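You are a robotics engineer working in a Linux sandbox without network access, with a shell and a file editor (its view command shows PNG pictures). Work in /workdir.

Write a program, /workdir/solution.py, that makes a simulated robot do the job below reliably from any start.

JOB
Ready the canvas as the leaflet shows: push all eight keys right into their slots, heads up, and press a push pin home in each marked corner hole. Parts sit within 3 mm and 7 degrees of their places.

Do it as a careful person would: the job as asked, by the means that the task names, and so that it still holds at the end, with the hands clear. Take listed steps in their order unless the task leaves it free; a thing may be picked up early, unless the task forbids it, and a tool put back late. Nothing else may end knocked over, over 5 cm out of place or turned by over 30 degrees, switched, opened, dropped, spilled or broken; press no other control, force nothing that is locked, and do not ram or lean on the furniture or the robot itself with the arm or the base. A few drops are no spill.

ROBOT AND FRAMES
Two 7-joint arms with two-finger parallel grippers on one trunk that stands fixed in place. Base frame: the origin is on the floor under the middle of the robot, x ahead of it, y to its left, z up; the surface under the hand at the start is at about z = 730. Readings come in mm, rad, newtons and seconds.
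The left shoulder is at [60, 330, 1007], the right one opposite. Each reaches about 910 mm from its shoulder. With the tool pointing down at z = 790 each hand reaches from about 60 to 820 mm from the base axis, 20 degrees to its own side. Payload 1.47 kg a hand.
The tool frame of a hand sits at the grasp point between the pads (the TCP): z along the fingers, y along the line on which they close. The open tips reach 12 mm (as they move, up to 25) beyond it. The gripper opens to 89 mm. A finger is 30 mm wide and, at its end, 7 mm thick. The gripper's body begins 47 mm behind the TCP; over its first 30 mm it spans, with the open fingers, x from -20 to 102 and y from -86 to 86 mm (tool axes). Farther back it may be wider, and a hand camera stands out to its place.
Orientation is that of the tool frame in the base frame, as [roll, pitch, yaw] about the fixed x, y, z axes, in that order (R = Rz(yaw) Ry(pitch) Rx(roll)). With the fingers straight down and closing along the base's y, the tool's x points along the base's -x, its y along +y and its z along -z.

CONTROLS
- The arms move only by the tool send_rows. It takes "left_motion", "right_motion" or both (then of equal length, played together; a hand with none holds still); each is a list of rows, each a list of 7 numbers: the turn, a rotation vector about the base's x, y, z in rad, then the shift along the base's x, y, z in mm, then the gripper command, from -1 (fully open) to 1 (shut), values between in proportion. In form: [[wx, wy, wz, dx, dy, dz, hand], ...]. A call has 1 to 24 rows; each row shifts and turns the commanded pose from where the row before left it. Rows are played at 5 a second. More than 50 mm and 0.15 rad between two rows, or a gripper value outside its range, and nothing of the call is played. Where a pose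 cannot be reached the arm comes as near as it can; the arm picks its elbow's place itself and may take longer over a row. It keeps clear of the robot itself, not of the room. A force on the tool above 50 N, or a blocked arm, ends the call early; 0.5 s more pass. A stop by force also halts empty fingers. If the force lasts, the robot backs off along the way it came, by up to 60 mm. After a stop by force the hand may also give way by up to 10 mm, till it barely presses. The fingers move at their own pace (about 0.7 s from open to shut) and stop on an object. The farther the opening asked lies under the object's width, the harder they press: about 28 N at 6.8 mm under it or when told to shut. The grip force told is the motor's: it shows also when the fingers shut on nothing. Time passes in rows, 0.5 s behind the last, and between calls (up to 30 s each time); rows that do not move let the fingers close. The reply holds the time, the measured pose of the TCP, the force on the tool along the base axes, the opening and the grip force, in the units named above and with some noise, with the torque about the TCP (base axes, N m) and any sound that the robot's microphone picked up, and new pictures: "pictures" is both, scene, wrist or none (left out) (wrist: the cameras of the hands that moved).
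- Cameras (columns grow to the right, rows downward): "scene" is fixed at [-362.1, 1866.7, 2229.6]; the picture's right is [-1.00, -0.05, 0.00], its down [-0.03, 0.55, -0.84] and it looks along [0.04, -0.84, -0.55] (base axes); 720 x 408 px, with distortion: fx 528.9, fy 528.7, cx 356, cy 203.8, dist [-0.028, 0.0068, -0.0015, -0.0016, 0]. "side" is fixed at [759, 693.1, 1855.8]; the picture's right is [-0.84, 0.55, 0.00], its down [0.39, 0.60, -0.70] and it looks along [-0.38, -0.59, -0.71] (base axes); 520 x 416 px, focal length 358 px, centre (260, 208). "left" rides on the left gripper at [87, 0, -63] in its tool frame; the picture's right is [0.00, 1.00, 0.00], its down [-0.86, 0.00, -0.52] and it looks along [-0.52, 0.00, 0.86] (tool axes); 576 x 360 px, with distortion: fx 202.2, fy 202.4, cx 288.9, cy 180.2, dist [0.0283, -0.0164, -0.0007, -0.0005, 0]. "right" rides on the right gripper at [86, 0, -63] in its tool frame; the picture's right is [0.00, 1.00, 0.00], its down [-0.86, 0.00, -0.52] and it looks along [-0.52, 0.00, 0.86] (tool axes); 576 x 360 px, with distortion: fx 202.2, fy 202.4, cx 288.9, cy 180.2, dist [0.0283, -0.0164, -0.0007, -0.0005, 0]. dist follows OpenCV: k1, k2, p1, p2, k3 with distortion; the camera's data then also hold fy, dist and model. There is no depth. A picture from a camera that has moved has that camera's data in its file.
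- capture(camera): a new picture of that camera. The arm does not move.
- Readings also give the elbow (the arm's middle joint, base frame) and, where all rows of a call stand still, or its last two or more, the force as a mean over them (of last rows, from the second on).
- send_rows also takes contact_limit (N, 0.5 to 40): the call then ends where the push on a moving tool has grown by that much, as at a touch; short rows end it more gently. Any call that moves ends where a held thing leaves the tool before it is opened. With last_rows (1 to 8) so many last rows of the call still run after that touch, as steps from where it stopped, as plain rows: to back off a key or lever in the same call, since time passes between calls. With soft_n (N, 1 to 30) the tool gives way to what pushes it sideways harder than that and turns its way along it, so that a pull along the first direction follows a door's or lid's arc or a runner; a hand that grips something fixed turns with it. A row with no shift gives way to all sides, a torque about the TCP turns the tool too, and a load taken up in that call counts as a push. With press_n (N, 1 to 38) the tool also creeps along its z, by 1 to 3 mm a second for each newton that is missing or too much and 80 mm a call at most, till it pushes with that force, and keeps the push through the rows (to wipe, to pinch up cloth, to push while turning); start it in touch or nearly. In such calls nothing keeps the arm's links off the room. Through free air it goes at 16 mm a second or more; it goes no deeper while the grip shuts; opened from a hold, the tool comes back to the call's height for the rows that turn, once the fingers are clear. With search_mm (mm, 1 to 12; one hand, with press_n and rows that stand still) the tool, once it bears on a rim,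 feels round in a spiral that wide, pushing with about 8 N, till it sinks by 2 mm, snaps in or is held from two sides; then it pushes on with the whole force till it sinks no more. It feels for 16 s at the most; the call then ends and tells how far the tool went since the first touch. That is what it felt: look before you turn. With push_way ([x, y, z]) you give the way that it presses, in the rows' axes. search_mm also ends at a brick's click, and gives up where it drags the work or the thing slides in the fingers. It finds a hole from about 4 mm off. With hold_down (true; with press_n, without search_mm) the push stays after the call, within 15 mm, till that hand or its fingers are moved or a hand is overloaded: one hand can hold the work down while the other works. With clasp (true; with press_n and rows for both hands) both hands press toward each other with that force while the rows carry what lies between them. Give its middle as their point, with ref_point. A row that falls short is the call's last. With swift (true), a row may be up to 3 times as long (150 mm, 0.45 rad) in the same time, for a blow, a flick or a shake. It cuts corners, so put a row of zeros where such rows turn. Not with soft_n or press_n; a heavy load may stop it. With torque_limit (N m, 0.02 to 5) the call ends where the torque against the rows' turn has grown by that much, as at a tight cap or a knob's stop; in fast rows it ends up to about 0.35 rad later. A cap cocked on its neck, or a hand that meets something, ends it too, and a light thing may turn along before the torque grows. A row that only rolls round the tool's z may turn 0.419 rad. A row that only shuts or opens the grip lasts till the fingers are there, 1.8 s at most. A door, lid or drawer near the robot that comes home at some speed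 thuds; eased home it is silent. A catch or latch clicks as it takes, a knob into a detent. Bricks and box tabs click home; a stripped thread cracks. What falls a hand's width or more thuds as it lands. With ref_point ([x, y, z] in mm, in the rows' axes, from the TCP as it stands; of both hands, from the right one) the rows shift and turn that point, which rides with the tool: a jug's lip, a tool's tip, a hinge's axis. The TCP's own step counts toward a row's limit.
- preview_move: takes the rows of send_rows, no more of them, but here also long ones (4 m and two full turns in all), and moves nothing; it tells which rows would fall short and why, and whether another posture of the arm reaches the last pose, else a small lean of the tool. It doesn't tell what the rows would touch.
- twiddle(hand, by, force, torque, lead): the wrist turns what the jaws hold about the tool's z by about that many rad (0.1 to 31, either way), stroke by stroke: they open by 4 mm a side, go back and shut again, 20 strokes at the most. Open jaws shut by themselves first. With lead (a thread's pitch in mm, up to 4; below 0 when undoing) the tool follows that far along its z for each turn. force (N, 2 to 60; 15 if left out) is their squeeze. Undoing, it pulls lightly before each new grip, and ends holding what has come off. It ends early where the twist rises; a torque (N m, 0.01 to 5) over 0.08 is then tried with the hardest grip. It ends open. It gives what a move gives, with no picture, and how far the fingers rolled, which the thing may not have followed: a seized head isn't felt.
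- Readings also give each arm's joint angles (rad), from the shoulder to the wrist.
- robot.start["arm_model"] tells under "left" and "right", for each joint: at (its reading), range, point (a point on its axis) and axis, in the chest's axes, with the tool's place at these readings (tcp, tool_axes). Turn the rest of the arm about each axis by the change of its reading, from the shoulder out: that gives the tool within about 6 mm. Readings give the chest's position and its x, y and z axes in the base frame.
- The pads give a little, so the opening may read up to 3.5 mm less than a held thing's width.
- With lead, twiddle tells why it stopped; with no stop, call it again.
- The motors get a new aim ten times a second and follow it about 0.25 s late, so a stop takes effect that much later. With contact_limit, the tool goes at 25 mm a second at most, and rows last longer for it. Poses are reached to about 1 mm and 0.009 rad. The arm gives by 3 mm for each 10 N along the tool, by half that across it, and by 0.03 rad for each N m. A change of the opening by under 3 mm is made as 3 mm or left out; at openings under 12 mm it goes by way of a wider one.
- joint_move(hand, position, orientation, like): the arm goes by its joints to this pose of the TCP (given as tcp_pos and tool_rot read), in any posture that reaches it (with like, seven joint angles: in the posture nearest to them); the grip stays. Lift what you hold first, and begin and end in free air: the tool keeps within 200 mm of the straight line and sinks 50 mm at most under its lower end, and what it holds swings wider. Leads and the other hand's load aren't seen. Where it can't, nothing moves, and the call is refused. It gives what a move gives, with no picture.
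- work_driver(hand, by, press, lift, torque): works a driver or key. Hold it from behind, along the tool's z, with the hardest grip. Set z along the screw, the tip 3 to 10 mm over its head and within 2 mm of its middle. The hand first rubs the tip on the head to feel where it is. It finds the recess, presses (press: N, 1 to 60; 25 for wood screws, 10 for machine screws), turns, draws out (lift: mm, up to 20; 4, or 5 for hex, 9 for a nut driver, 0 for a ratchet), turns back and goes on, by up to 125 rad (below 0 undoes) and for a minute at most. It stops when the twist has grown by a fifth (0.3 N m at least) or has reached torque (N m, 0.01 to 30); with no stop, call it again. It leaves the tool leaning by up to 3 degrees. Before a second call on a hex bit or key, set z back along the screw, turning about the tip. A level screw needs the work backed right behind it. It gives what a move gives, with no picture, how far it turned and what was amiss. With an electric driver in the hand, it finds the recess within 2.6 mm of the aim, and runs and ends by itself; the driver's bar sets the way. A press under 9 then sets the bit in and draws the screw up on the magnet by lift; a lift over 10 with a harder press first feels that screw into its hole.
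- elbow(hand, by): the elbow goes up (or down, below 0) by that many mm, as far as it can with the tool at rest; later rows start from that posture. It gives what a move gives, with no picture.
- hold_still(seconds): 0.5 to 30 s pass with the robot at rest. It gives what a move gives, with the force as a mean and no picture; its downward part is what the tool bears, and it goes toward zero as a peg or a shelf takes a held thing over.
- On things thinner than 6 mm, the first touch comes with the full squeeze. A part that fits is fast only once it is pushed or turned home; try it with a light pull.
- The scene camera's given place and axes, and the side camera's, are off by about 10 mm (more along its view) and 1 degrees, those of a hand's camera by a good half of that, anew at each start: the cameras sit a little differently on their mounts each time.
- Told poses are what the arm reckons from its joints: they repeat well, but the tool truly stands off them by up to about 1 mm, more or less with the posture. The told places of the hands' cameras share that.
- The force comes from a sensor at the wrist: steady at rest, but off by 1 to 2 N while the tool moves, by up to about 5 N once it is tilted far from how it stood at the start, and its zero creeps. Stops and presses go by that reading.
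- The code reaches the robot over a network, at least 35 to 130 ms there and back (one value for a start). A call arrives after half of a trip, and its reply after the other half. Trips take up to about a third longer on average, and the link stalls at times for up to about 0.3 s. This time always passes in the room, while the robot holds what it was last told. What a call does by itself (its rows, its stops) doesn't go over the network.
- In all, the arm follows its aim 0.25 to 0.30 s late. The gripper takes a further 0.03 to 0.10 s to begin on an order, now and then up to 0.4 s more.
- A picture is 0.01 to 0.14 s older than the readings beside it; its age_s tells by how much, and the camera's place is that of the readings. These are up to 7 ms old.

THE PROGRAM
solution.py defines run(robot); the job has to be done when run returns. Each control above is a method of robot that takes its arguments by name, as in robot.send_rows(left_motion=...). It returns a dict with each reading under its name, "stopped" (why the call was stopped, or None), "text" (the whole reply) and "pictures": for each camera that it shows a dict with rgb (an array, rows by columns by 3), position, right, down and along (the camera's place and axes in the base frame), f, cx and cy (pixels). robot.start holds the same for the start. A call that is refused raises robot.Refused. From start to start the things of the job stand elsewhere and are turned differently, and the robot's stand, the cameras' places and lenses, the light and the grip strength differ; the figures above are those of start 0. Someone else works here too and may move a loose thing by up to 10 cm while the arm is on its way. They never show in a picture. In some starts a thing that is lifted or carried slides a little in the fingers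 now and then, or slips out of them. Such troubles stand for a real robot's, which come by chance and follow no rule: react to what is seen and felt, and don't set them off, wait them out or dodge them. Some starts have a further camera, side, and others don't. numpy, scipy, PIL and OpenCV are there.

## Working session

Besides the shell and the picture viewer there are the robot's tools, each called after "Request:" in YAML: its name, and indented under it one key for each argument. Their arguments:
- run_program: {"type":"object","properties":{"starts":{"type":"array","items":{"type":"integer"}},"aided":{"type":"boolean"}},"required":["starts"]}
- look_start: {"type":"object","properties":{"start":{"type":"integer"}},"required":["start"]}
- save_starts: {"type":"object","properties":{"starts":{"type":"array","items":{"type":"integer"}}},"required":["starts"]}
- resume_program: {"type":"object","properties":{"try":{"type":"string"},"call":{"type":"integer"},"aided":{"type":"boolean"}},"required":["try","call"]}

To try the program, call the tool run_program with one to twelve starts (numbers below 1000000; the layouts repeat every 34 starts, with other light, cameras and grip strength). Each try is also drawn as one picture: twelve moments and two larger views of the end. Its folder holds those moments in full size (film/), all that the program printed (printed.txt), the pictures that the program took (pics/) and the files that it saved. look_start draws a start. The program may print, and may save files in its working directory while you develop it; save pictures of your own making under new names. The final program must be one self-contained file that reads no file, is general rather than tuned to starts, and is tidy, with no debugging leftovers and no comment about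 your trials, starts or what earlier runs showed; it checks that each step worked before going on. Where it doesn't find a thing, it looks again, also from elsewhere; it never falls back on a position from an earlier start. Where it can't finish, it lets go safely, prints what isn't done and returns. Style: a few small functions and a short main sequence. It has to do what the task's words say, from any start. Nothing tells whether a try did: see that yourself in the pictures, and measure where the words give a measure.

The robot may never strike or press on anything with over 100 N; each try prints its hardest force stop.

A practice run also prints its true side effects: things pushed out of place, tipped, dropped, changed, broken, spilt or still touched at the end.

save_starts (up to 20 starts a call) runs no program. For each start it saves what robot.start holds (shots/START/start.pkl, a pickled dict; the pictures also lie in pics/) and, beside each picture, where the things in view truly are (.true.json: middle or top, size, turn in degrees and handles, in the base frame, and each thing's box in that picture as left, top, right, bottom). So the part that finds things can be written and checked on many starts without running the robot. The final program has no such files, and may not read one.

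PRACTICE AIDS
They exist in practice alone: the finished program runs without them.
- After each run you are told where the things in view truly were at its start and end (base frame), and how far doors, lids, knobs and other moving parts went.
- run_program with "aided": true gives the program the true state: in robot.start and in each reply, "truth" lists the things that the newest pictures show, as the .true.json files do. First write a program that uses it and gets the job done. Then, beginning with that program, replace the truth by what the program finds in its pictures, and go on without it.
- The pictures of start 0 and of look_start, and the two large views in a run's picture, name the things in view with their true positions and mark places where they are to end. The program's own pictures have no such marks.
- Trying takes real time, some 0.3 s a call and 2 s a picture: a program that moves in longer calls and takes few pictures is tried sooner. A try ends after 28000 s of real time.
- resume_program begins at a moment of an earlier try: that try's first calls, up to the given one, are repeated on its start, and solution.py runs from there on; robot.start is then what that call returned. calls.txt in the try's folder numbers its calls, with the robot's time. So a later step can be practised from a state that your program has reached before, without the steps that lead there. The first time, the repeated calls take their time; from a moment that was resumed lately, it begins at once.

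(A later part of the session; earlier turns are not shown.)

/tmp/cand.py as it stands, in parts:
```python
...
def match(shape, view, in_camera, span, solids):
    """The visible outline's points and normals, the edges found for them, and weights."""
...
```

Request:
run_program:
  starts: [150,151,152,153,154,155,156,157,158,159,160,161]
  aided: false

```text
start 150: the program ran to its end; ended at 818 s after 585 calls; force stops 0; side effects: none; picture: runs/033_start150/film.png
truly, at the start (base frame, mm): canvas key middle [501.0, 283.0, 748.0], turned -94.0 degrees; canvas key middle [501.0, -143.0, 748.0], turned 93.0 degrees; canvas key middle [554.0, 283.0, 748.0], turned -85.0 degrees; canvas key middle [554.0, -143.0, 748.0], turned 88.0 degrees; canvas key middle [611.0, 283.0, 748.0], turned -94.0 degrees; canvas key middle [611.0, -143.0, 748.0], turned 93.0 degrees; canvas key middle [664.0, 283.0, 748.0], turned -85.0 degrees; canvas key middle [664.0, -143.0, 748.0], turned 88.0 degrees; push pin middle [406.0, 202.0, 740.0], turned -171.0 degrees; push pin middle [475.0, 100.0, 764.0], turned -90.0 degrees; push pin middle [475.0, 40.0, 764.0], turned -90.0 degrees; push pin middle [441.0, -21.0, 751.0], turned -134.0 degrees; deep canvas middle [630.0, 70.0, 759.0], turned -90.0 degrees; canvas parts board middle [600.0, 70.0, 743.0], turned -90.0 degrees; canvas leaflet middle [887.0, 9.0, 863.0], turned -89.0 degrees
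truly, at the end (base frame, mm): canvas key middle [688.0, 154.0, 763.0], turned 0.0 degrees; canvas key middle [688.0, -15.0, 763.0], turned 2.0 degrees; canvas key middle [571.0, 153.0, 763.0], turned 180.0 degrees; canvas key middle [572.0, -14.0, 763.0], turned -179.0 degrees; canvas key middle [689.0, -14.0, 769.0], turned -89.0 degrees; canvas key middle [688.0, 153.0, 769.0], turned 90.0 degrees; canvas key middle [572.0, -15.0, 769.0], turned -90.0 degrees; canvas key middle [572.0, 153.0, 769.0], turned 90.0 degrees; push pin middle [717.0, -42.0, 785.0], turned -27.0 degrees; push pin middle [716.0, 182.0, 785.0], turned -73.0 degrees; push pin middle [543.0, 181.0, 785.0], turned -74.0 degrees; push pin middle [544.0, -43.0, 785.0], turned -93.0 degrees; purple poured coaster middle [665.0, -655.0, 734.0], turned -86.0 degrees
Looking again: the grip on a key failed.

start 151: the program ran to its end; ended at 756 s after 537 calls; force stops 0; side effects: none; picture: runs/033_start151/film.png
truly, at the start (base frame, mm): canvas key middle [551.0, 233.0, 748.0], turned -94.0 degrees; canvas key middle [551.0, -193.0, 748.0], turned 93.0 degrees; canvas key middle [604.0, 233.0, 748.0], turned -85.0 degrees; canvas key middle [604.0, -193.0, 748.0], turned 88.0 degrees; canvas key middle [661.0, 233.0, 748.0], turned -94.0 degrees; canvas key middle [661.0, -193.0, 748.0], turned 93.0 degrees; canvas key middle [714.0, 233.0, 748.0], turned -85.0 degrees; canvas key middle [714.0, -193.0, 748.0], turned 88.0 degrees; push pin middle [474.0, 147.0, 743.0], turned -171.0 degrees; push pin middle [525.0, 50.0, 764.0], turned -90.0 degrees; push pin middle [525.0, -10.0, 764.0], turned -90.0 degrees; push pin middle [503.0, -98.0, 752.0],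 turned -172.0 degrees; canvas parts board middle [650.0, 20.0, 743.0], turned -90.0 degrees; deep canvas middle [680.0, 20.0, 759.0], turned -90.0 degrees
truly, at the end (base frame, mm): canvas key middle [738.0, 103.0, 763.0], turned 0.0 degrees; canvas key middle [621.0, -64.0, 763.0], turned -179.0 degrees; canvas key middle [622.0, 104.0, 763.0], turned 180.0 degrees; canvas key middle [738.0, -65.0, 763.0], turned 0.0 degrees; canvas key middle [738.0, -65.0, 769.0], turned -89.0 degrees; canvas key middle [738.0, 103.0, 769.0], turned 90.0 degrees; canvas key middle [622.0, -64.0, 769.0], turned -90.0 degrees; canvas key middle [622.0, 103.0, 769.0], turned 90.0 degrees; push pin middle [593.0, -92.0, 785.0], turned 105.0 degrees; push pin middle [767.0, 131.0, 785.0], turned -76.0 degrees; push pin middle [594.0, 132.0, 785.0], turned -74.0 degrees; push pin middle [766.0, -93.0, 785.0], turned -107.0 degrees

start 152: the program ran to its end; ended at 714 s after 503 calls; force stops 0; side effects: none; picture: runs/033_start152/film.png
truly, at the start (base frame, mm): canvas key middle [401.0, 183.0, 748.0], turned -94.0 degrees; canvas key middle [401.0, -243.0, 748.0], turned 93.0 degrees; canvas key middle [454.0, 183.0, 748.0], turned -85.0 degrees; canvas key middle [454.0, -243.0, 748.0], turned 88.0 degrees; canvas key middle [511.0, 183.0, 748.0], turned -94.0 degrees; canvas key middle [511.0, -243.0, 748.0], turned 93.0 degrees; canvas key middle [564.0, 183.0, 748.0], turned -85.0 degrees; canvas key middle [564.0, -243.0, 748.0], turned 88.0 degrees; push pin middle [344.0, 56.0, 751.0], turned -176.0 degrees; push pin middle [375.0, 0.0, 764.0], turned -90.0 degrees; push pin middle [325.0, -73.0, 743.0], turned -171.0 degrees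; push pin middle [370.0, -180.0, 751.0], turned -45.0 degrees; deep canvas middle [530.0, -30.0, 759.0], turned -90.0 degrees; canvas parts board middle [500.0, -30.0, 743.0], turned -90.0 degrees
truly, at the end (base frame, mm): canvas key middle [588.0, 54.0, 763.0], turned 0.0 degrees; canvas key middle [471.0, 54.0, 763.0], turned 180.0 degrees; canvas key middle [471.0, -115.0, 763.0], turned -179.0 degrees; canvas key middle [471.0, -115.0, 769.0], turned -90.0 degrees; canvas key middle [588.0, 53.0, 769.0], turned 90.0 degrees; canvas key middle [588.0, -115.0, 769.0], turned -90.0 degrees; canvas key middle [471.0, 53.0, 769.0], turned 90.0 degrees; push pin middle [616.0, -143.0, 785.0], turned -125.0 degrees; push pin middle [616.0, 81.0, 785.0], turned -77.0 degrees; push pin middle [443.0, 81.0, 785.0], turned -168.0 degrees; push pin middle [443.0, -143.0, 785.0], turned 157.0 degrees; purple poured coaster middle [565.0, -755.0, 734.0], turned -86.0 degrees

start 153: the program ran to its end; ended at 797 s after 585 calls; force stops 0; side effects: none; picture: runs/033_start153/film.png
truly, at the start (base frame, mm): canvas key middle [401.0, 333.0, 748.0], turned -94.0 degrees; canvas key middle [401.0, -93.0, 748.0], turned 93.0 degrees; canvas key middle [454.0, 333.0, 748.0], turned -85.0 degrees; canvas key middle [455.0, -93.0, 748.0], turned 88.0 degrees; canvas key middle [511.0, 333.0, 748.0], turned -94.0 degrees; canvas key middle [511.0, -93.0, 748.0], turned 93.0 degrees; canvas key middle [564.0, 333.0, 748.0], turned -85.0 degrees; canvas key middle [565.0, -93.0, 748.0], turned 88.0 degrees; push pin middle [365.0, 266.0, 751.0], turned 137.0 degrees; push pin middle [375.0, 150.0, 764.0], turned -90.0 degrees; push pin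 middle [375.0, 90.0, 764.0], turned -90.0 degrees; push pin middle [377.0, -3.0, 751.0], turned -95.0 degrees; deep canvas middle [530.0, 120.0, 759.0], turned -90.0 degrees; canvas parts board middle [500.0, 120.0, 743.0], turned -90.0 degrees
truly, at the end (base frame, mm): canvas key middle [588.0, 204.0, 763.0], turned 0.0 degrees; canvas key middle [588.0, 203.0, 769.0], turned 90.0 degrees; canvas key middle [471.0, 203.0, 763.0], turned 180.0 degrees; canvas key middle [588.0, 35.0, 763.0], turned 0.0 degrees; canvas key middle [471.0, 35.0, 763.0], turned -180.0 degrees; canvas key middle [471.0, 203.0, 769.0], turned 90.0 degrees; canvas key middle [588.0, 35.0, 769.0], turned -90.0 degrees; canvas key middle [470.0, 36.0, 769.0], turned -90.0 degrees; push pin middle [616.0, 7.0, 785.0], turned -174.0 degrees; push pin middle [616.0, 231.0, 785.0], turned -120.0 degrees; push pin middle [443.0, 231.0, 785.0], turned -73.0 degrees; push pin middle [443.0, 7.0, 786.0], turned -166.0 degrees; purple poured coaster middle [565.0, -605.0, 734.0], turned -86.0 degrees; yellow poured coaster middle [725.0, -615.0, 734.0], turned -97.0 degrees

start 154: the program ran to its end; ended at 910 s after 636 calls; force stops 0; side effects: none; picture: runs/033_start154/film.png
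truly, at the start (base frame, mm): canvas key middle [551.0, 183.0, 748.0], turned -94.0 degrees; canvas key middle [509.0, -246.0, 748.0], turned 112.0 degrees; canvas key middle [604.0, 183.0, 748.0], turned -85.0 degrees; canvas key middle [604.0, -243.0, 748.0], turned 88.0 degrees; canvas key middle [661.0, 183.0, 748.0], turned -94.0 degrees; canvas key middle [661.0, -243.0, 748.0], turned 93.0 degrees; canvas key middle [714.0, 183.0, 748.0], turned -85.0 degrees; canvas key middle [714.0, -243.0, 748.0], turned 88.0 degrees; push pin middle [459.0, 82.0, 740.0], turned 116.0 degrees; push pin middle [470.0, 13.0, 743.0], turned 172.0 degrees; push pin middle [481.0, -69.0, 748.0], turned 151.0 degrees; push pin middle [525.0, -115.0, 764.0], turned -90.0 degrees; deep canvas middle [680.0, -30.0, 759.0], turned -90.0 degrees; canvas parts board middle [650.0, -30.0, 743.0], turned -90.0 degrees
truly, at the end (base frame, mm): canvas key middle [739.0, 54.0, 763.0], turned 0.0 degrees; canvas key middle [622.0, -113.0, 763.0], turned -179.0 degrees; canvas key middle [622.0, 53.0, 763.0], turned 180.0 degrees; canvas key middle [623.0, -114.0, 769.0], turned -91.0 degrees; canvas key middle [738.0, 54.0, 769.0], turned 88.0 degrees; canvas key middle [739.0, -114.0, 769.0], turned -90.0 degrees; canvas key middle [622.0, 54.0, 769.0], turned 90.0 degrees; push pin middle [767.0, -142.0, 785.0], turned 146.0 degrees; push pin middle [594.0, 82.0, 785.0], turned -171.0 degrees; push pin middle [594.0, -142.0, 785.0], turned -108.0 degrees; push pin middle [767.0, 82.0, 785.0], turned -74.0 degrees
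Looking again: the grip on a key failed.

start 155: the program ran to its end; ended at 708 s after 516 calls; force stops 0; side effects: none; picture: runs/033_start155/film.png
truly, at the start (base frame, mm): canvas key middle [401.0, 233.0, 748.0], turned -94.0 degrees; canvas key middle [401.0, -193.0, 748.0], turned 93.0 degrees; canvas key middle [454.0, 233.0, 748.0], turned -85.0 degrees; canvas key middle [454.0, -193.0, 748.0], turned 88.0 degrees; canvas key middle [511.0, 233.0, 748.0], turned -94.0 degrees; canvas key middle [511.0, -193.0, 748.0], turned 93.0 degrees; canvas key middle [564.0, 233.0, 748.0], turned -85.0 degrees; canvas key middle [564.0, -193.0, 748.0], turned 88.0 degrees; push pin middle [356.0, 224.0, 751.0], turned -176.0 degrees; push pin middle [375.0, 50.0, 764.0], turned -90.0 degrees; push pin middle [375.0, -10.0, 764.0], turned -90.0 degrees; push pin middle [333.0, -50.0, 748.0], turned 171.0 degrees; deep canvas middle [530.0, 20.0, 759.0], turned -90.0 degrees; canvas parts board middle [500.0, 20.0, 743.0], turned -90.0 degrees
truly, at the end (base frame, mm): canvas key middle [588.0, 103.0, 763.0], turned 0.0 degrees; canvas key middle [588.0, -65.0, 763.0], turned 0.0 degrees; canvas key middle [471.0, 103.0, 763.0], turned 180.0 degrees; canvas key middle [471.0, -65.0, 763.0], turned -180.0 degrees; canvas key middle [588.0, -65.0, 769.0], turned -90.0 degrees; canvas key middle [471.0, 103.0, 769.0], turned 90.0 degrees; canvas key middle [470.0, -65.0, 769.0], turned -90.0 degrees; canvas key middle [589.0, 103.0, 769.0], turned 90.0 degrees; push pin middle [616.0, -93.0, 785.0], turned -108.0 degrees; push pin middle [616.0, 131.0, 785.0], turned -73.0 degrees; push pin middle [443.0, 131.0, 785.0], turned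 -77.0 degrees; push pin middle [443.0, -93.0, 785.0], turned -93.0 degrees; purple poured coaster middle [565.0, -705.0, 734.0], turned -86.0 degrees

start 156: the program ran to its end; ended at 735 s after 516 calls; force stops 0; side effects: none; picture: runs/033_start156/film.png
truly, at the start (base frame, mm): canvas key middle [351.0, 233.0, 748.0], turned -94.0 degrees; canvas key middle [351.0, -193.0, 748.0], turned 93.0 degrees; canvas key middle [409.0, 251.0, 748.0], turned 98.0 degrees; canvas key middle [404.0, -193.0, 748.0], turned 88.0 degrees; canvas key middle [461.0, 233.0, 748.0], turned -94.0 degrees; canvas key middle [461.0, -193.0, 748.0], turned 93.0 degrees; canvas key middle [514.0, 233.0, 748.0], turned -85.0 degrees; canvas key middle [520.0, -196.0, 748.0], turned 34.0 degrees; push pin middle [325.0, 105.0, 764.0], turned -90.0 degrees; push pin middle [325.0, 50.0, 764.0], turned -90.0 degrees; push pin middle [325.0, -10.0, 764.0], turned -90.0 degrees; push pin middle [274.0, -148.0, 743.0], turned 170.0 degrees; deep canvas middle [480.0, 20.0, 759.0], turned -90.0 degrees; canvas parts board middle [450.0, 20.0, 743.0], turned -90.0 degrees; canvas leaflet middle [763.0, -41.0, 863.0], turned -85.0 degrees
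truly, at the end (base frame, mm): canvas key middle [539.0, -64.0, 769.0], turned -90.0 degrees; canvas key middle [539.0, 104.0, 769.0], turned 90.0 degrees; canvas key middle [421.0, 104.0, 763.0], turned 180.0 degrees; canvas key middle [538.0, -64.0, 763.0], turned 0.0 degrees; canvas key middle [538.0, 104.0, 763.0], turned 0.0 degrees; canvas key middle [421.0, -63.0, 763.0], turned -180.0 degrees; canvas key middle [421.0, -64.0, 769.0], turned -90.0 degrees; canvas key middle [422.0, 104.0, 769.0], turned 90.0 degrees; push pin middle [566.0, 132.0, 785.0], turned -132.0 degrees; push pin middle [393.0, 132.0, 785.0], turned -83.0 degrees; push pin middle [566.0, -92.0, 785.0], turned -105.0 degrees; push pin middle [393.0, -92.0, 785.0], turned -91.0 degrees; purple poured coaster middle [515.0, -705.0, 734.0], turned -86.0 degrees; yellow poured coaster middle [675.0, -715.0, 734.0], turned -97.0 degrees

start 157: the program ran to its end; ended at 822 s after 561 calls; force stops 0; side effects: none; picture: runs/033_start157/film.png
truly, at the start (base frame, mm): canvas key middle [383.0, 336.0, 748.0], turned -9.0 degrees; canvas key middle [451.0, -93.0, 748.0], turned 93.0 degrees; canvas key middle [504.0, 333.0, 748.0], turned -85.0 degrees; canvas key middle [505.0, -93.0, 748.0], turned 88.0 degrees; canvas key middle [561.0, 333.0, 748.0], turned -94.0 degrees; canvas key middle [561.0, -93.0, 748.0], turned 93.0 degrees; canvas key middle [614.0, 333.0, 748.0], turned -85.0 degrees; canvas key middle [615.0, -93.0, 748.0], turned 88.0 degrees; push pin middle [394.0, 213.0, 751.0], turned -172.0 degrees; push pin middle [425.0, 150.0, 764.0], turned -90.0 degrees; push pin middle [425.0, 90.0, 764.0], turned -90.0 degrees; push pin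 middle [426.0, -25.0, 751.0], turned -107.0 degrees; deep canvas middle [580.0, 120.0, 759.0], turned -90.0 degrees; canvas parts board middle [550.0, 120.0, 743.0], turned -90.0 degrees; canvas leaflet middle [848.0, 138.0, 863.0], turned -92.0 degrees
truly, at the end (base frame, mm): canvas key middle [521.0, 35.0, 769.0], turned -90.0 degrees; canvas key middle [521.0, 36.0, 763.0], turned 180.0 degrees; canvas key middle [638.0, 204.0, 763.0], turned 0.0 degrees; canvas key middle [638.0, 35.0, 763.0], turned 0.0 degrees; canvas key middle [521.0, 203.0, 763.0], turned 180.0 degrees; canvas key middle [637.0, 203.0, 769.0], turned 89.0 degrees; canvas key middle [638.0, 35.0, 769.0], turned -89.0 degrees; canvas key middle [521.0, 203.0, 769.0], turned 90.0 degrees; push pin middle [666.0, 7.0, 785.0], turned 100.0 degrees; push pin middle [666.0, 231.0, 785.0], turned -76.0 degrees; push pin middle [493.0, 231.0, 785.0], turned -76.0 degrees; push pin middle [493.0, 7.0, 785.0], turned -80.0 degrees; purple poured coaster middle [615.0, -605.0, 734.0], turned -86.0 degrees
Looking again: the grip on a key failed.

start 158: the program ran to its end; ended at 800 s after 543 calls; force stops 0; side effects: none; picture: runs/033_start158/film.png
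truly, at the start (base frame, mm): canvas key middle [429.0, 239.0, 748.0], turned -173.0 degrees; canvas key middle [501.0, -193.0, 748.0], turned 93.0 degrees; canvas key middle [554.0, 233.0, 748.0], turned -85.0 degrees; canvas key middle [554.0, -193.0, 748.0], turned 88.0 degrees; canvas key middle [611.0, 233.0, 748.0], turned -94.0 degrees; canvas key middle [611.0, -193.0, 748.0], turned 93.0 degrees; canvas key middle [664.0, 233.0, 748.0], turned -85.0 degrees; canvas key middle [664.0, -193.0, 748.0], turned 88.0 degrees; push pin middle [462.0, 157.0, 751.0], turned 113.0 degrees; push pin middle [444.0, 55.0, 750.0], turned 173.0 degrees; push pin middle [475.0, -10.0, 764.0], turned -90.0 degrees; push pin middle [454.0, -45.0, 751.0], turned -24.0 degrees; deep canvas middle [630.0, 20.0, 759.0], turned -90.0 degrees; canvas parts board middle [600.0, 20.0, 743.0], turned -90.0 degrees
truly, at the end (base frame, mm): canvas key middle [689.0, 103.0, 763.0], turned 0.0 degrees; canvas key middle [572.0, 103.0, 763.0], turned 180.0 degrees; canvas key middle [572.0, -64.0, 763.0], turned 180.0 degrees; canvas key middle [689.0, -65.0, 769.0], turned -90.0 degrees; canvas key middle [689.0, 102.0, 769.0], turned 90.0 degrees; canvas key middle [572.0, -65.0, 769.0], turned -90.0 degrees; canvas key middle [572.0, 103.0, 769.0], turned 90.0 degrees; push pin middle [717.0, -93.0, 785.0], turned 93.0 degrees; push pin middle [544.0, 131.0, 785.0], turned 125.0 degrees; push pin middle [717.0, 131.0, 785.0], turned -72.0 degrees; push pin middle [544.0, -93.0, 785.0], turned 174.0 degrees; purple poured coaster middle [665.0, -705.0, 734.0], turned -86.0 degrees

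start 159: the program ran to its end; ended at 843 s after 586 calls; force stops 0; side effects: none; picture: runs/033_start159/film.png
truly, at the start (base frame, mm): canvas key middle [367.0, 236.0, 748.0], turned -96.0 degrees; canvas key middle [401.0, -193.0, 748.0], turned 93.0 degrees; canvas key middle [454.0, 233.0, 748.0], turned -85.0 degrees; canvas key middle [454.0, -193.0, 748.0], turned 88.0 degrees; canvas key middle [511.0, 233.0, 748.0], turned -94.0 degrees; canvas key middle [511.0, -193.0, 748.0], turned 93.0 degrees; canvas key middle [564.0, 233.0, 748.0], turned -85.0 degrees; canvas key middle [564.0, -193.0, 748.0], turned 88.0 degrees; push pin middle [333.0, 152.0, 748.0], turned 162.0 degrees; push pin middle [375.0, 50.0, 764.0], turned -90.0 degrees; push pin middle [375.0, -10.0, 764.0], turned -90.0 degrees; push pin middle [345.0, -119.0, 751.0], turned 22.0 degrees; deep canvas middle [530.0, 20.0, 759.0], turned -90.0 degrees; canvas parts board middle [500.0, 20.0, 743.0], turned -90.0 degrees
truly, at the end (base frame, mm): canvas key middle [471.0, 104.0, 763.0], turned 180.0 degrees; canvas key middle [588.0, 104.0, 763.0], turned 0.0 degrees; canvas key middle [471.0, -64.0, 763.0], turned -180.0 degrees; canvas key middle [588.0, -64.0, 769.0], turned -90.0 degrees; canvas key middle [588.0, 103.0, 769.0], turned 89.0 degrees; canvas key middle [471.0, -64.0, 769.0], turned -90.0 degrees; canvas key middle [471.0, 104.0, 769.0], turned 90.0 degrees; push pin middle [443.0, -92.0, 785.0], turned -130.0 degrees; push pin middle [616.0, 131.0, 785.0], turned -63.0 degrees; push pin middle [443.0, 132.0, 785.0], turned -78.0 degrees; push pin middle [616.0, -93.0, 785.0], turned -115.0 degrees; purple poured coaster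 middle [565.0, -705.0, 734.0], turned -86.0 degrees
Looking again: the grip on a key failed.

start 160: the program ran to its end; ended at 853 s after 588 calls; force stops 0; side effects: none; picture: runs/033_start160/film.png
truly, at the start (base frame, mm): canvas key middle [401.0, 233.0, 748.0], turned -94.0 degrees; canvas key middle [401.0, -193.0, 748.0], turned 93.0 degrees; canvas key middle [454.0, 233.0, 748.0], turned -85.0 degrees; canvas key middle [454.0, -193.0, 748.0], turned 88.0 degrees; canvas key middle [511.0, 233.0, 748.0], turned -94.0 degrees; canvas key middle [511.0, -193.0, 748.0], turned 93.0 degrees; canvas key middle [564.0, 233.0, 748.0], turned -85.0 degrees; canvas key middle [564.0, -193.0, 748.0], turned 88.0 degrees; push pin middle [354.0, 152.0, 751.0], turned 152.0 degrees; push pin middle [375.0, 50.0, 764.0], turned -90.0 degrees; push pin middle [375.0, -10.0, 764.0], turned -90.0 degrees; push pin middle [325.0, -133.0, 741.0], turned -122.0 degrees; deep canvas middle [530.0, 20.0, 759.0], turned -90.0 degrees; canvas parts board middle [500.0, 20.0, 743.0], turned -90.0 degrees
truly, at the end (base frame, mm): canvas key middle [588.0, 103.0, 763.0], turned 0.0 degrees; canvas key middle [588.0, -65.0, 763.0], turned 0.0 degrees; canvas key middle [471.0, 103.0, 763.0], turned 179.0 degrees; canvas key middle [471.0, -64.0, 763.0], turned -180.0 degrees; canvas key middle [588.0, -65.0, 769.0], turned -90.0 degrees; canvas key middle [588.0, 103.0, 769.0], turned 90.0 degrees; canvas key middle [471.0, -65.0, 769.0], turned -90.0 degrees; canvas key middle [471.0, 103.0, 769.0], turned 90.0 degrees; push pin middle [443.0, -93.0, 785.0], turned 0.0 degrees; push pin middle [616.0, 131.0, 785.0], turned -62.0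 degrees; push pin middle [443.0, 131.0, 785.0], turned -66.0 degrees; purple poured coaster middle [565.0, -705.0, 734.0], turned -86.0 degrees
Looking again: the left hand was stopped on its way.

start 161: the program ran to its end; ended at 786 s after 535 calls; force stops 0; side effects: none; picture: runs/033_start161/film.png
truly, at the start (base frame, mm): canvas key middle [464.0, 199.0, 748.0], turned 150.0 degrees; canvas key middle [501.0, -243.0, 748.0], turned 93.0 degrees; canvas key middle [554.0, 183.0, 748.0], turned -85.0 degrees; canvas key middle [554.0, -243.0, 748.0], turned 88.0 degrees; canvas key middle [611.0, 183.0, 748.0], turned -94.0 degrees; canvas key middle [611.0, -243.0, 748.0], turned 93.0 degrees; canvas key middle [664.0, 183.0, 748.0], turned -85.0 degrees; canvas key middle [664.0, -243.0, 748.0], turned 88.0 degrees; push pin middle [449.0, 88.0, 751.0], turned 31.0 degrees; push pin middle [475.0, 0.0, 764.0], turned -90.0 degrees; push pin middle [475.0, -60.0, 764.0], turned -90.0 degrees; push pin middle [457.0, -192.0, 751.0], turned 144.0 degrees; canvas parts board middle [600.0, -30.0, 743.0], turned -90.0 degrees; deep canvas middle [630.0, -30.0, 759.0], turned -90.0 degrees
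truly, at the end (base frame, mm): canvas key middle [688.0, 53.0, 763.0], turned 0.0 degrees; canvas key middle [689.0, -115.0, 763.0], turned 0.0 degrees; canvas key middle [572.0, 53.0, 763.0], turned 179.0 degrees; canvas key middle [572.0, -115.0, 763.0], turned -180.0 degrees; canvas key middle [689.0, -114.0, 769.0], turned -89.0 degrees; canvas key middle [689.0, 53.0, 769.0], turned 90.0 degrees; canvas key middle [572.0, -115.0, 769.0], turned -90.0 degrees; canvas key middle [572.0, 53.0, 769.0], turned 90.0 degrees; push pin middle [544.0, -143.0, 785.0], turned 169.0 degrees; push pin middle [716.0, 82.0, 785.0], turned -73.0 degrees; push pin middle [543.0, 81.0, 785.0], turned -77.0 degrees; push pin middle [717.0, -142.0, 785.0], turned 138.0 degrees
```

Request:
save_starts:
  starts: [150,152,154,157,158,159,160]

```text
shots/150: start.pkl, pics/000_scene.true.json, pics/000_right.true.json, pics/000_left.true.json, pics/000_side.true.json
shots/152: start.pkl, pics/000_scene.true.json, pics/000_right.true.json, pics/000_left.true.json, pics/000_side.true.json
shots/154: start.pkl, pics/000_scene.true.json, pics/000_right.true.json, pics/000_left.true.json, pics/000_side.true.json
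shots/157: start.pkl, pics/000_scene.true.json, pics/000_right.true.json, pics/000_left.true.json, pics/000_side.true.json
shots/158: start.pkl, pics/000_scene.true.json, pics/000_right.true.json, pics/000_left.true.json, pics/000_side.true.json
shots/159: start.pkl, pics/000_scene.true.json, pics/000_right.true.json, pics/000_left.true.json, pics/000_side.true.json
shots/160: start.pkl, pics/000_scene.true.json, pics/000_right.true.json, pics/000_left.true.json, pics/000_side.true.json
```

```bash
cd /workdir && export OMP_NUM_THREADS=1 OPENBLAS_NUM_THREADS=1; (for s in 150 152 154 157; do echo == $s; python3 tools/replay_surveys.py 033 $s; done > /tmp/a.txt 2>&1) & (for s in 158 159 160; do echo == $s; python3 tools/replay_surveys.py 033 $s; done > /tmp/b.txt 2>&1); wait; cat /tmp/a.txt /tmp/b.txt | python3 -c "
import sys,re
out=[];prev=[]
for l in sys.stdin:
    l=l.rstrip()
    m=re.match(r'\s+(key|pin) \[(.*?)\] x \[(.*?)\] z \[(.*?)\]',l)
    if not m:
        if out: print(out.pop())
        g=re.match(r'(\d+ \S+) gaps \[(.*)\]',l)
        out.append(l if not g or 'None' not in l else g[1]+' seated '+''.join('.' if x.strip()=='None' else 'X' for x in g[2].split(','))); old=prev; prev=[]; continue
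    p=[float(x) for x in m[2].split()]; z=[float(x) for x in m[4].split()]; prev.append(p)
    new=all(sum((a-b)**2 for a,b in zip(p,q))>36 for q in old)
    out[-1]+=' '+m[1][0]+(f'({p[0]:.0f},{p[1]:.0f},{p[2]:.0f}|{z[2]:.1f})' if new else '')
print(out.pop())
"
python3 - <<'EOF'
import cv2,glob,numpy as np,os
ims=[]
for s in (152,154,158,159,160):
    fs=sorted(glob.glob(f'/workdir/runs/033_start{s}/pics/*.png'),key=lambda f:int(os.path.basename(f).split('_')[0]))[-8:]
    im=cv2.imread(fs[3])[50:330,20:360]
    ims.append(cv2.putText(cv2.resize(im,None,fx=1.7,fy=1.7,interpolation=cv2.INTER_CUBIC),str(s),(5,25),0,0.8,(0,255,255),2))
ims.append(0*ims[0])
cv2.imwrite('/workdir/view/end33.png',np.vstack([np.hstack(ims[:3]),np.hstack(ims[3:])]))
EOF
python3 - <<'EOF'
L=[l.split() for l in open('/workdir/runs/033_start160/calls.txt')]
code={'send_rows':'s','preview_move':'p','capture':'C','joint_move':'J'}
t=''.join(code.get(l[3],'?') for l in L)
for i in range(0,len(t),100): print(i+1,L[i][1],t[i:i+100])
EOF
```

```text
== 150
0 009_right.png seated ............ p(-155,-30,-21|1.0) p(-155,30,-21|1.0) p(-192,-83,-24|-0.1) p(-226,140,-36|-0.1) k(-128,-242,-37|1.0) k(34,-242,-37|1.0) k(-18,-242,-37|1.0) k(-77,-242,-37|1.0) k(-127,242,-36|1.0) k(-78,242,-36|1.0) k(-17,242,-36|1.0) k(32,242,-36|1.0)
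1 144_right.png seated XXX......... p p p p k k k(-149,-193,-36|1.0) k k
2 217_right.png seated XXXX........ p p p p k k k k
3 361_right.png seated XXXXXXXX.... p p p p
4 592_right.png gaps [1.25, -1.25, 0.75, -0.75, 0.25, 0.0, -0.75, -0.25, 0.25, 0.25, 0.0, -0.75]
== 152
0 009_right.png seated ............ p(-158,-142,-25|-0.1) p(-155,31,-21|1.0) p(-211,-38,-37|0.4) p(-183,79,-25|-0.1) k(34,-242,-36|1.0) k(-128,-242,-36|1.0) k(-127,242,-36|1.0) k(-17,242,-36|1.0) k(-78,242,-36|1.0) k(-77,-242,-36|1.0) k(32,242,-36|1.0) k(-18,-242,-36|1.0)
1 155_right.png seated XXXX........ p p p p k k k k
2 299_right.png seated XXXXXXXX.... p p p p
3 510_right.png gaps [0.25, -1.25, 0.5, -0.75, -0.25, 0.0, -0.5, 0.25, 0.0, 0.25, 0.25, -0.25]
== 154
0 014_right.png seated ............ p(-155,-85,-21|1.0) p(-217,41,-37|0.4) p(-194,-35,-25|-0.5) p(-228,108,-36|-0.1) k(-161,-243,-36|1.0) k(32,242,-36|1.0) k(-78,242,-37|1.0) k(-127,242,-36|1.0) k(-16,242,-37|1.0) k(33,-242,-36|1.0) k(-77,-242,-36|1.0) k(-18,-242,-36|1.0)
1 160_right.png seated XXXX........ p p p p k k k k
2 272_right.png seated XXXXXX...... p p p p k k(101,212,-36|1.0)
3 362_right.png seated XXXXXXXX.... p p p p
4 648_right.png gaps [0.5, -0.75, 0.75, -1.5, 0.25, -0.25, 0.0, -0.5, 0.25, 0.25, 0.0, -0.25]
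== 157
0 011_right.png seated ............ p(-156,-30,-21|1.0) p(-156,30,-21|1.0) p(-161,-140,-25|-0.1) p(-185,101,-25|-0.1) k(34,-242,-36|1.0) k(-78,242,-37|1.0) k(-128,-242,-36|1.0) k(-17,242,-36|1.0) k(32,242,-36|1.0) k(-18,-242,-36|1.0) k(-221,220,-46|0.9) k(-77,-242,-36|1.0)
1 121_right.png seated XX.......... p p p p k k k k k k(-123,-305,-36|1.0)
2 216_right.png seated XXXX........ p p p p k k k k
3 356_right.png seated XXXXXXXX.... p p p p
4 566_right.png gaps [0.5, -0.75, 0.75, -0.75, -0.5, -1.25, -0.75, 0.25, -0.5, 0.5, 0.75, 0.0]
== 158
0 009_right.png seated ............ p(-174,132,-24|-0.1) p(-155,-30,-21|1.0) p(-179,36,-24|-0.3) p(-182,-71,-25|-0.1) k(32,242,-36|1.0) k(-17,242,-36|1.0) k(-128,-242,-36|1.0) k(-173,223,-36|1.0) k(-77,-242,-37|1.0) k(-78,242,-36|1.0) k(34,-242,-37|1.0) k(-18,-242,-37|1.0)
1 159_right.png seated XXXX........ p p p p k k k k
2 304_right.png seated XXXXXXXX.... p p p p
3 550_right.png gaps [0.5, -1.25, 1.0, -1.25, 0.75, 0.0, -0.25, -0.25, 0.0, 0.0, 0.25, 0.0]
== 159
0 009_right.png seated ............ p(-155,-30,-20|1.0) p(-155,30,-21|1.0) p(-192,-133,-24|-0.1) p(-192,136,-25|-0.5) k(-78,242,-36|1.0) k(34,-242,-37|1.0) k(-160,245,-36|1.0) k(-128,-242,-36|1.0) k(-17,242,-36|1.0) k(-18,-242,-37|1.0) k(32,242,-36|1.0) k(-77,-242,-36|1.0)
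1 158_right.png seated XXXX........ p p p p k k k k
2 238_right.png seated XXXXX....... p p p p k k k(-29,-215,-37|1.0)
3 355_right.png seated XXXXXXXX.... p p p p
4 596_right.png gaps [1.0, -1.0, 0.75, -1.25, -0.25, 0.25, -0.25, -0.25, 0.25, 0.0, -0.25, -0.5]
== 160
0 009_right.png seated ............ p(-177,124,-24|-0.1) p(-155,-30,-20|1.0) p(-155,30,-20|1.0) p(-198,-153,-34|-0.1) k(-127,242,-36|1.0) k(-16,242,-36|1.0) k(-78,242,-36|1.0) k(32,242,-36|1.0) k(-77,-242,-36|1.0) k(-128,-242,-36|1.0) k(34,-242,-36|1.0) k(-18,-242,-37|1.0)
1 160_right.png seated XXXX........ p p p p k k k k
2 306_right.png seated XXXXXXXX.... p p p p
3 513_right.png seated XXXXXXXXXXX. p(-82,212,-24|-0.1)
4 599_right.png gaps [0.5, -1.25, 0.75, -1.25, -0.5, 0.25, -0.5, -0.25, 0.0, 0.0, 0.0, -0.25]
1 1.0 sspsppsCppsCppssCppsCpssppsCppsCppssCppsCsJspppsCpssssspsCpsssssspppsCpssssspsCpsssssspspppsCpsssssp
101 151.5 sCpsssssspppsCpssssspsCpssssssssppsCppsCppssCppsCpssppsCppsCppssCppsCpsspppsCpsssspsCpsssssspppsCpss
201 296.1 ssspsCpsssssspspppsCpssssspsCpsssssssJspppsCpssssspsCpsssssssssspsppsCppsCppssCppsCpsssJsppsCppsCpps
301 451.7 sCppsCpppsCpssssspsCpsssssssspppsCpsssssssspppsCpssssspsCpssssssspppsCpsssssssssspppssCpssssspssCpss
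401 588.4 sssssspspppsCpssssssssspspppssCpssssspsssssCpppsCpssssspssssspsppsCppsCppssCppsCpssppsCppsCppssCppsC
501 731.5 psspppssCpssssspssCpsssssssspppssCpsssssssssssppsCppsCppssCppsCpssppsCppsCppssCppsCsspss
```

View /workdir/view/end33.png

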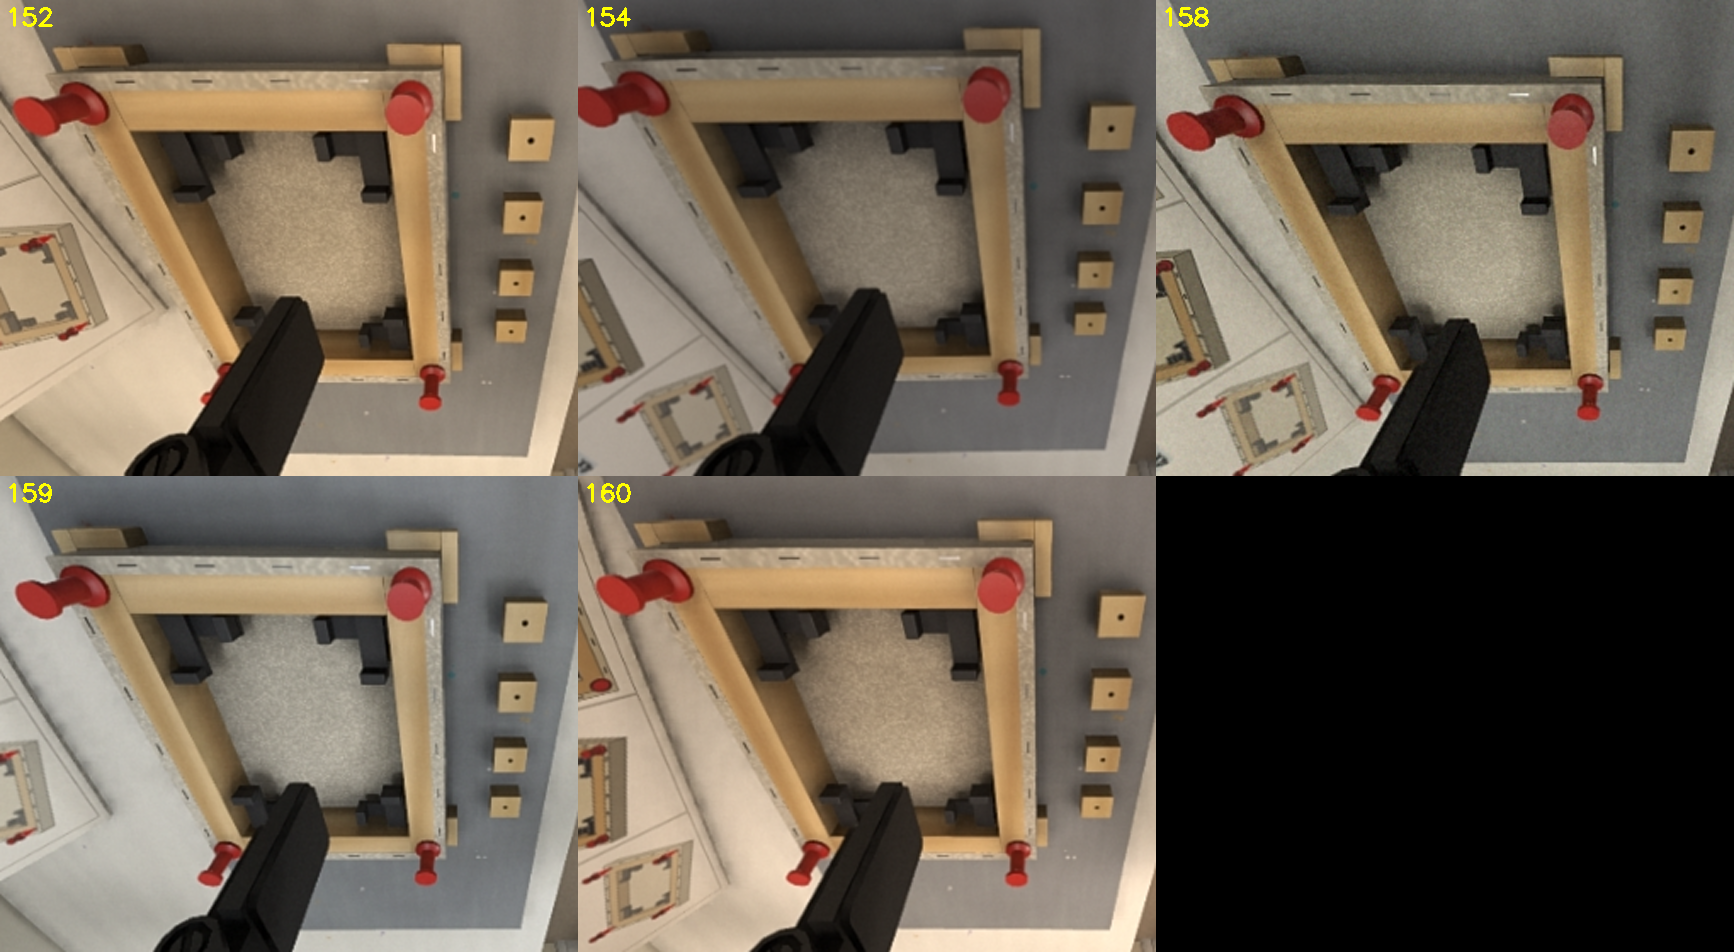

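```bash
cd /workdir && md5sum solution.py runs/033_start150/solution.py runs/033_start161/solution.py && grep -n -i "open(\|pickle\|truth\|trial\|debug\|todo:" solution.py; grep -L "Not done" runs/033_start*/printed.txt | wc -l
```

```text
3d3e55776291d9f92641e3fe33097deb  solution.py
3d3e55776291d9f92641e3fe33097deb  runs/033_start150/solution.py
3d3e55776291d9f92641e3fe33097deb  runs/033_start161/solution.py
1121:            if not todo:
1123:            for seat in todo:
12
```

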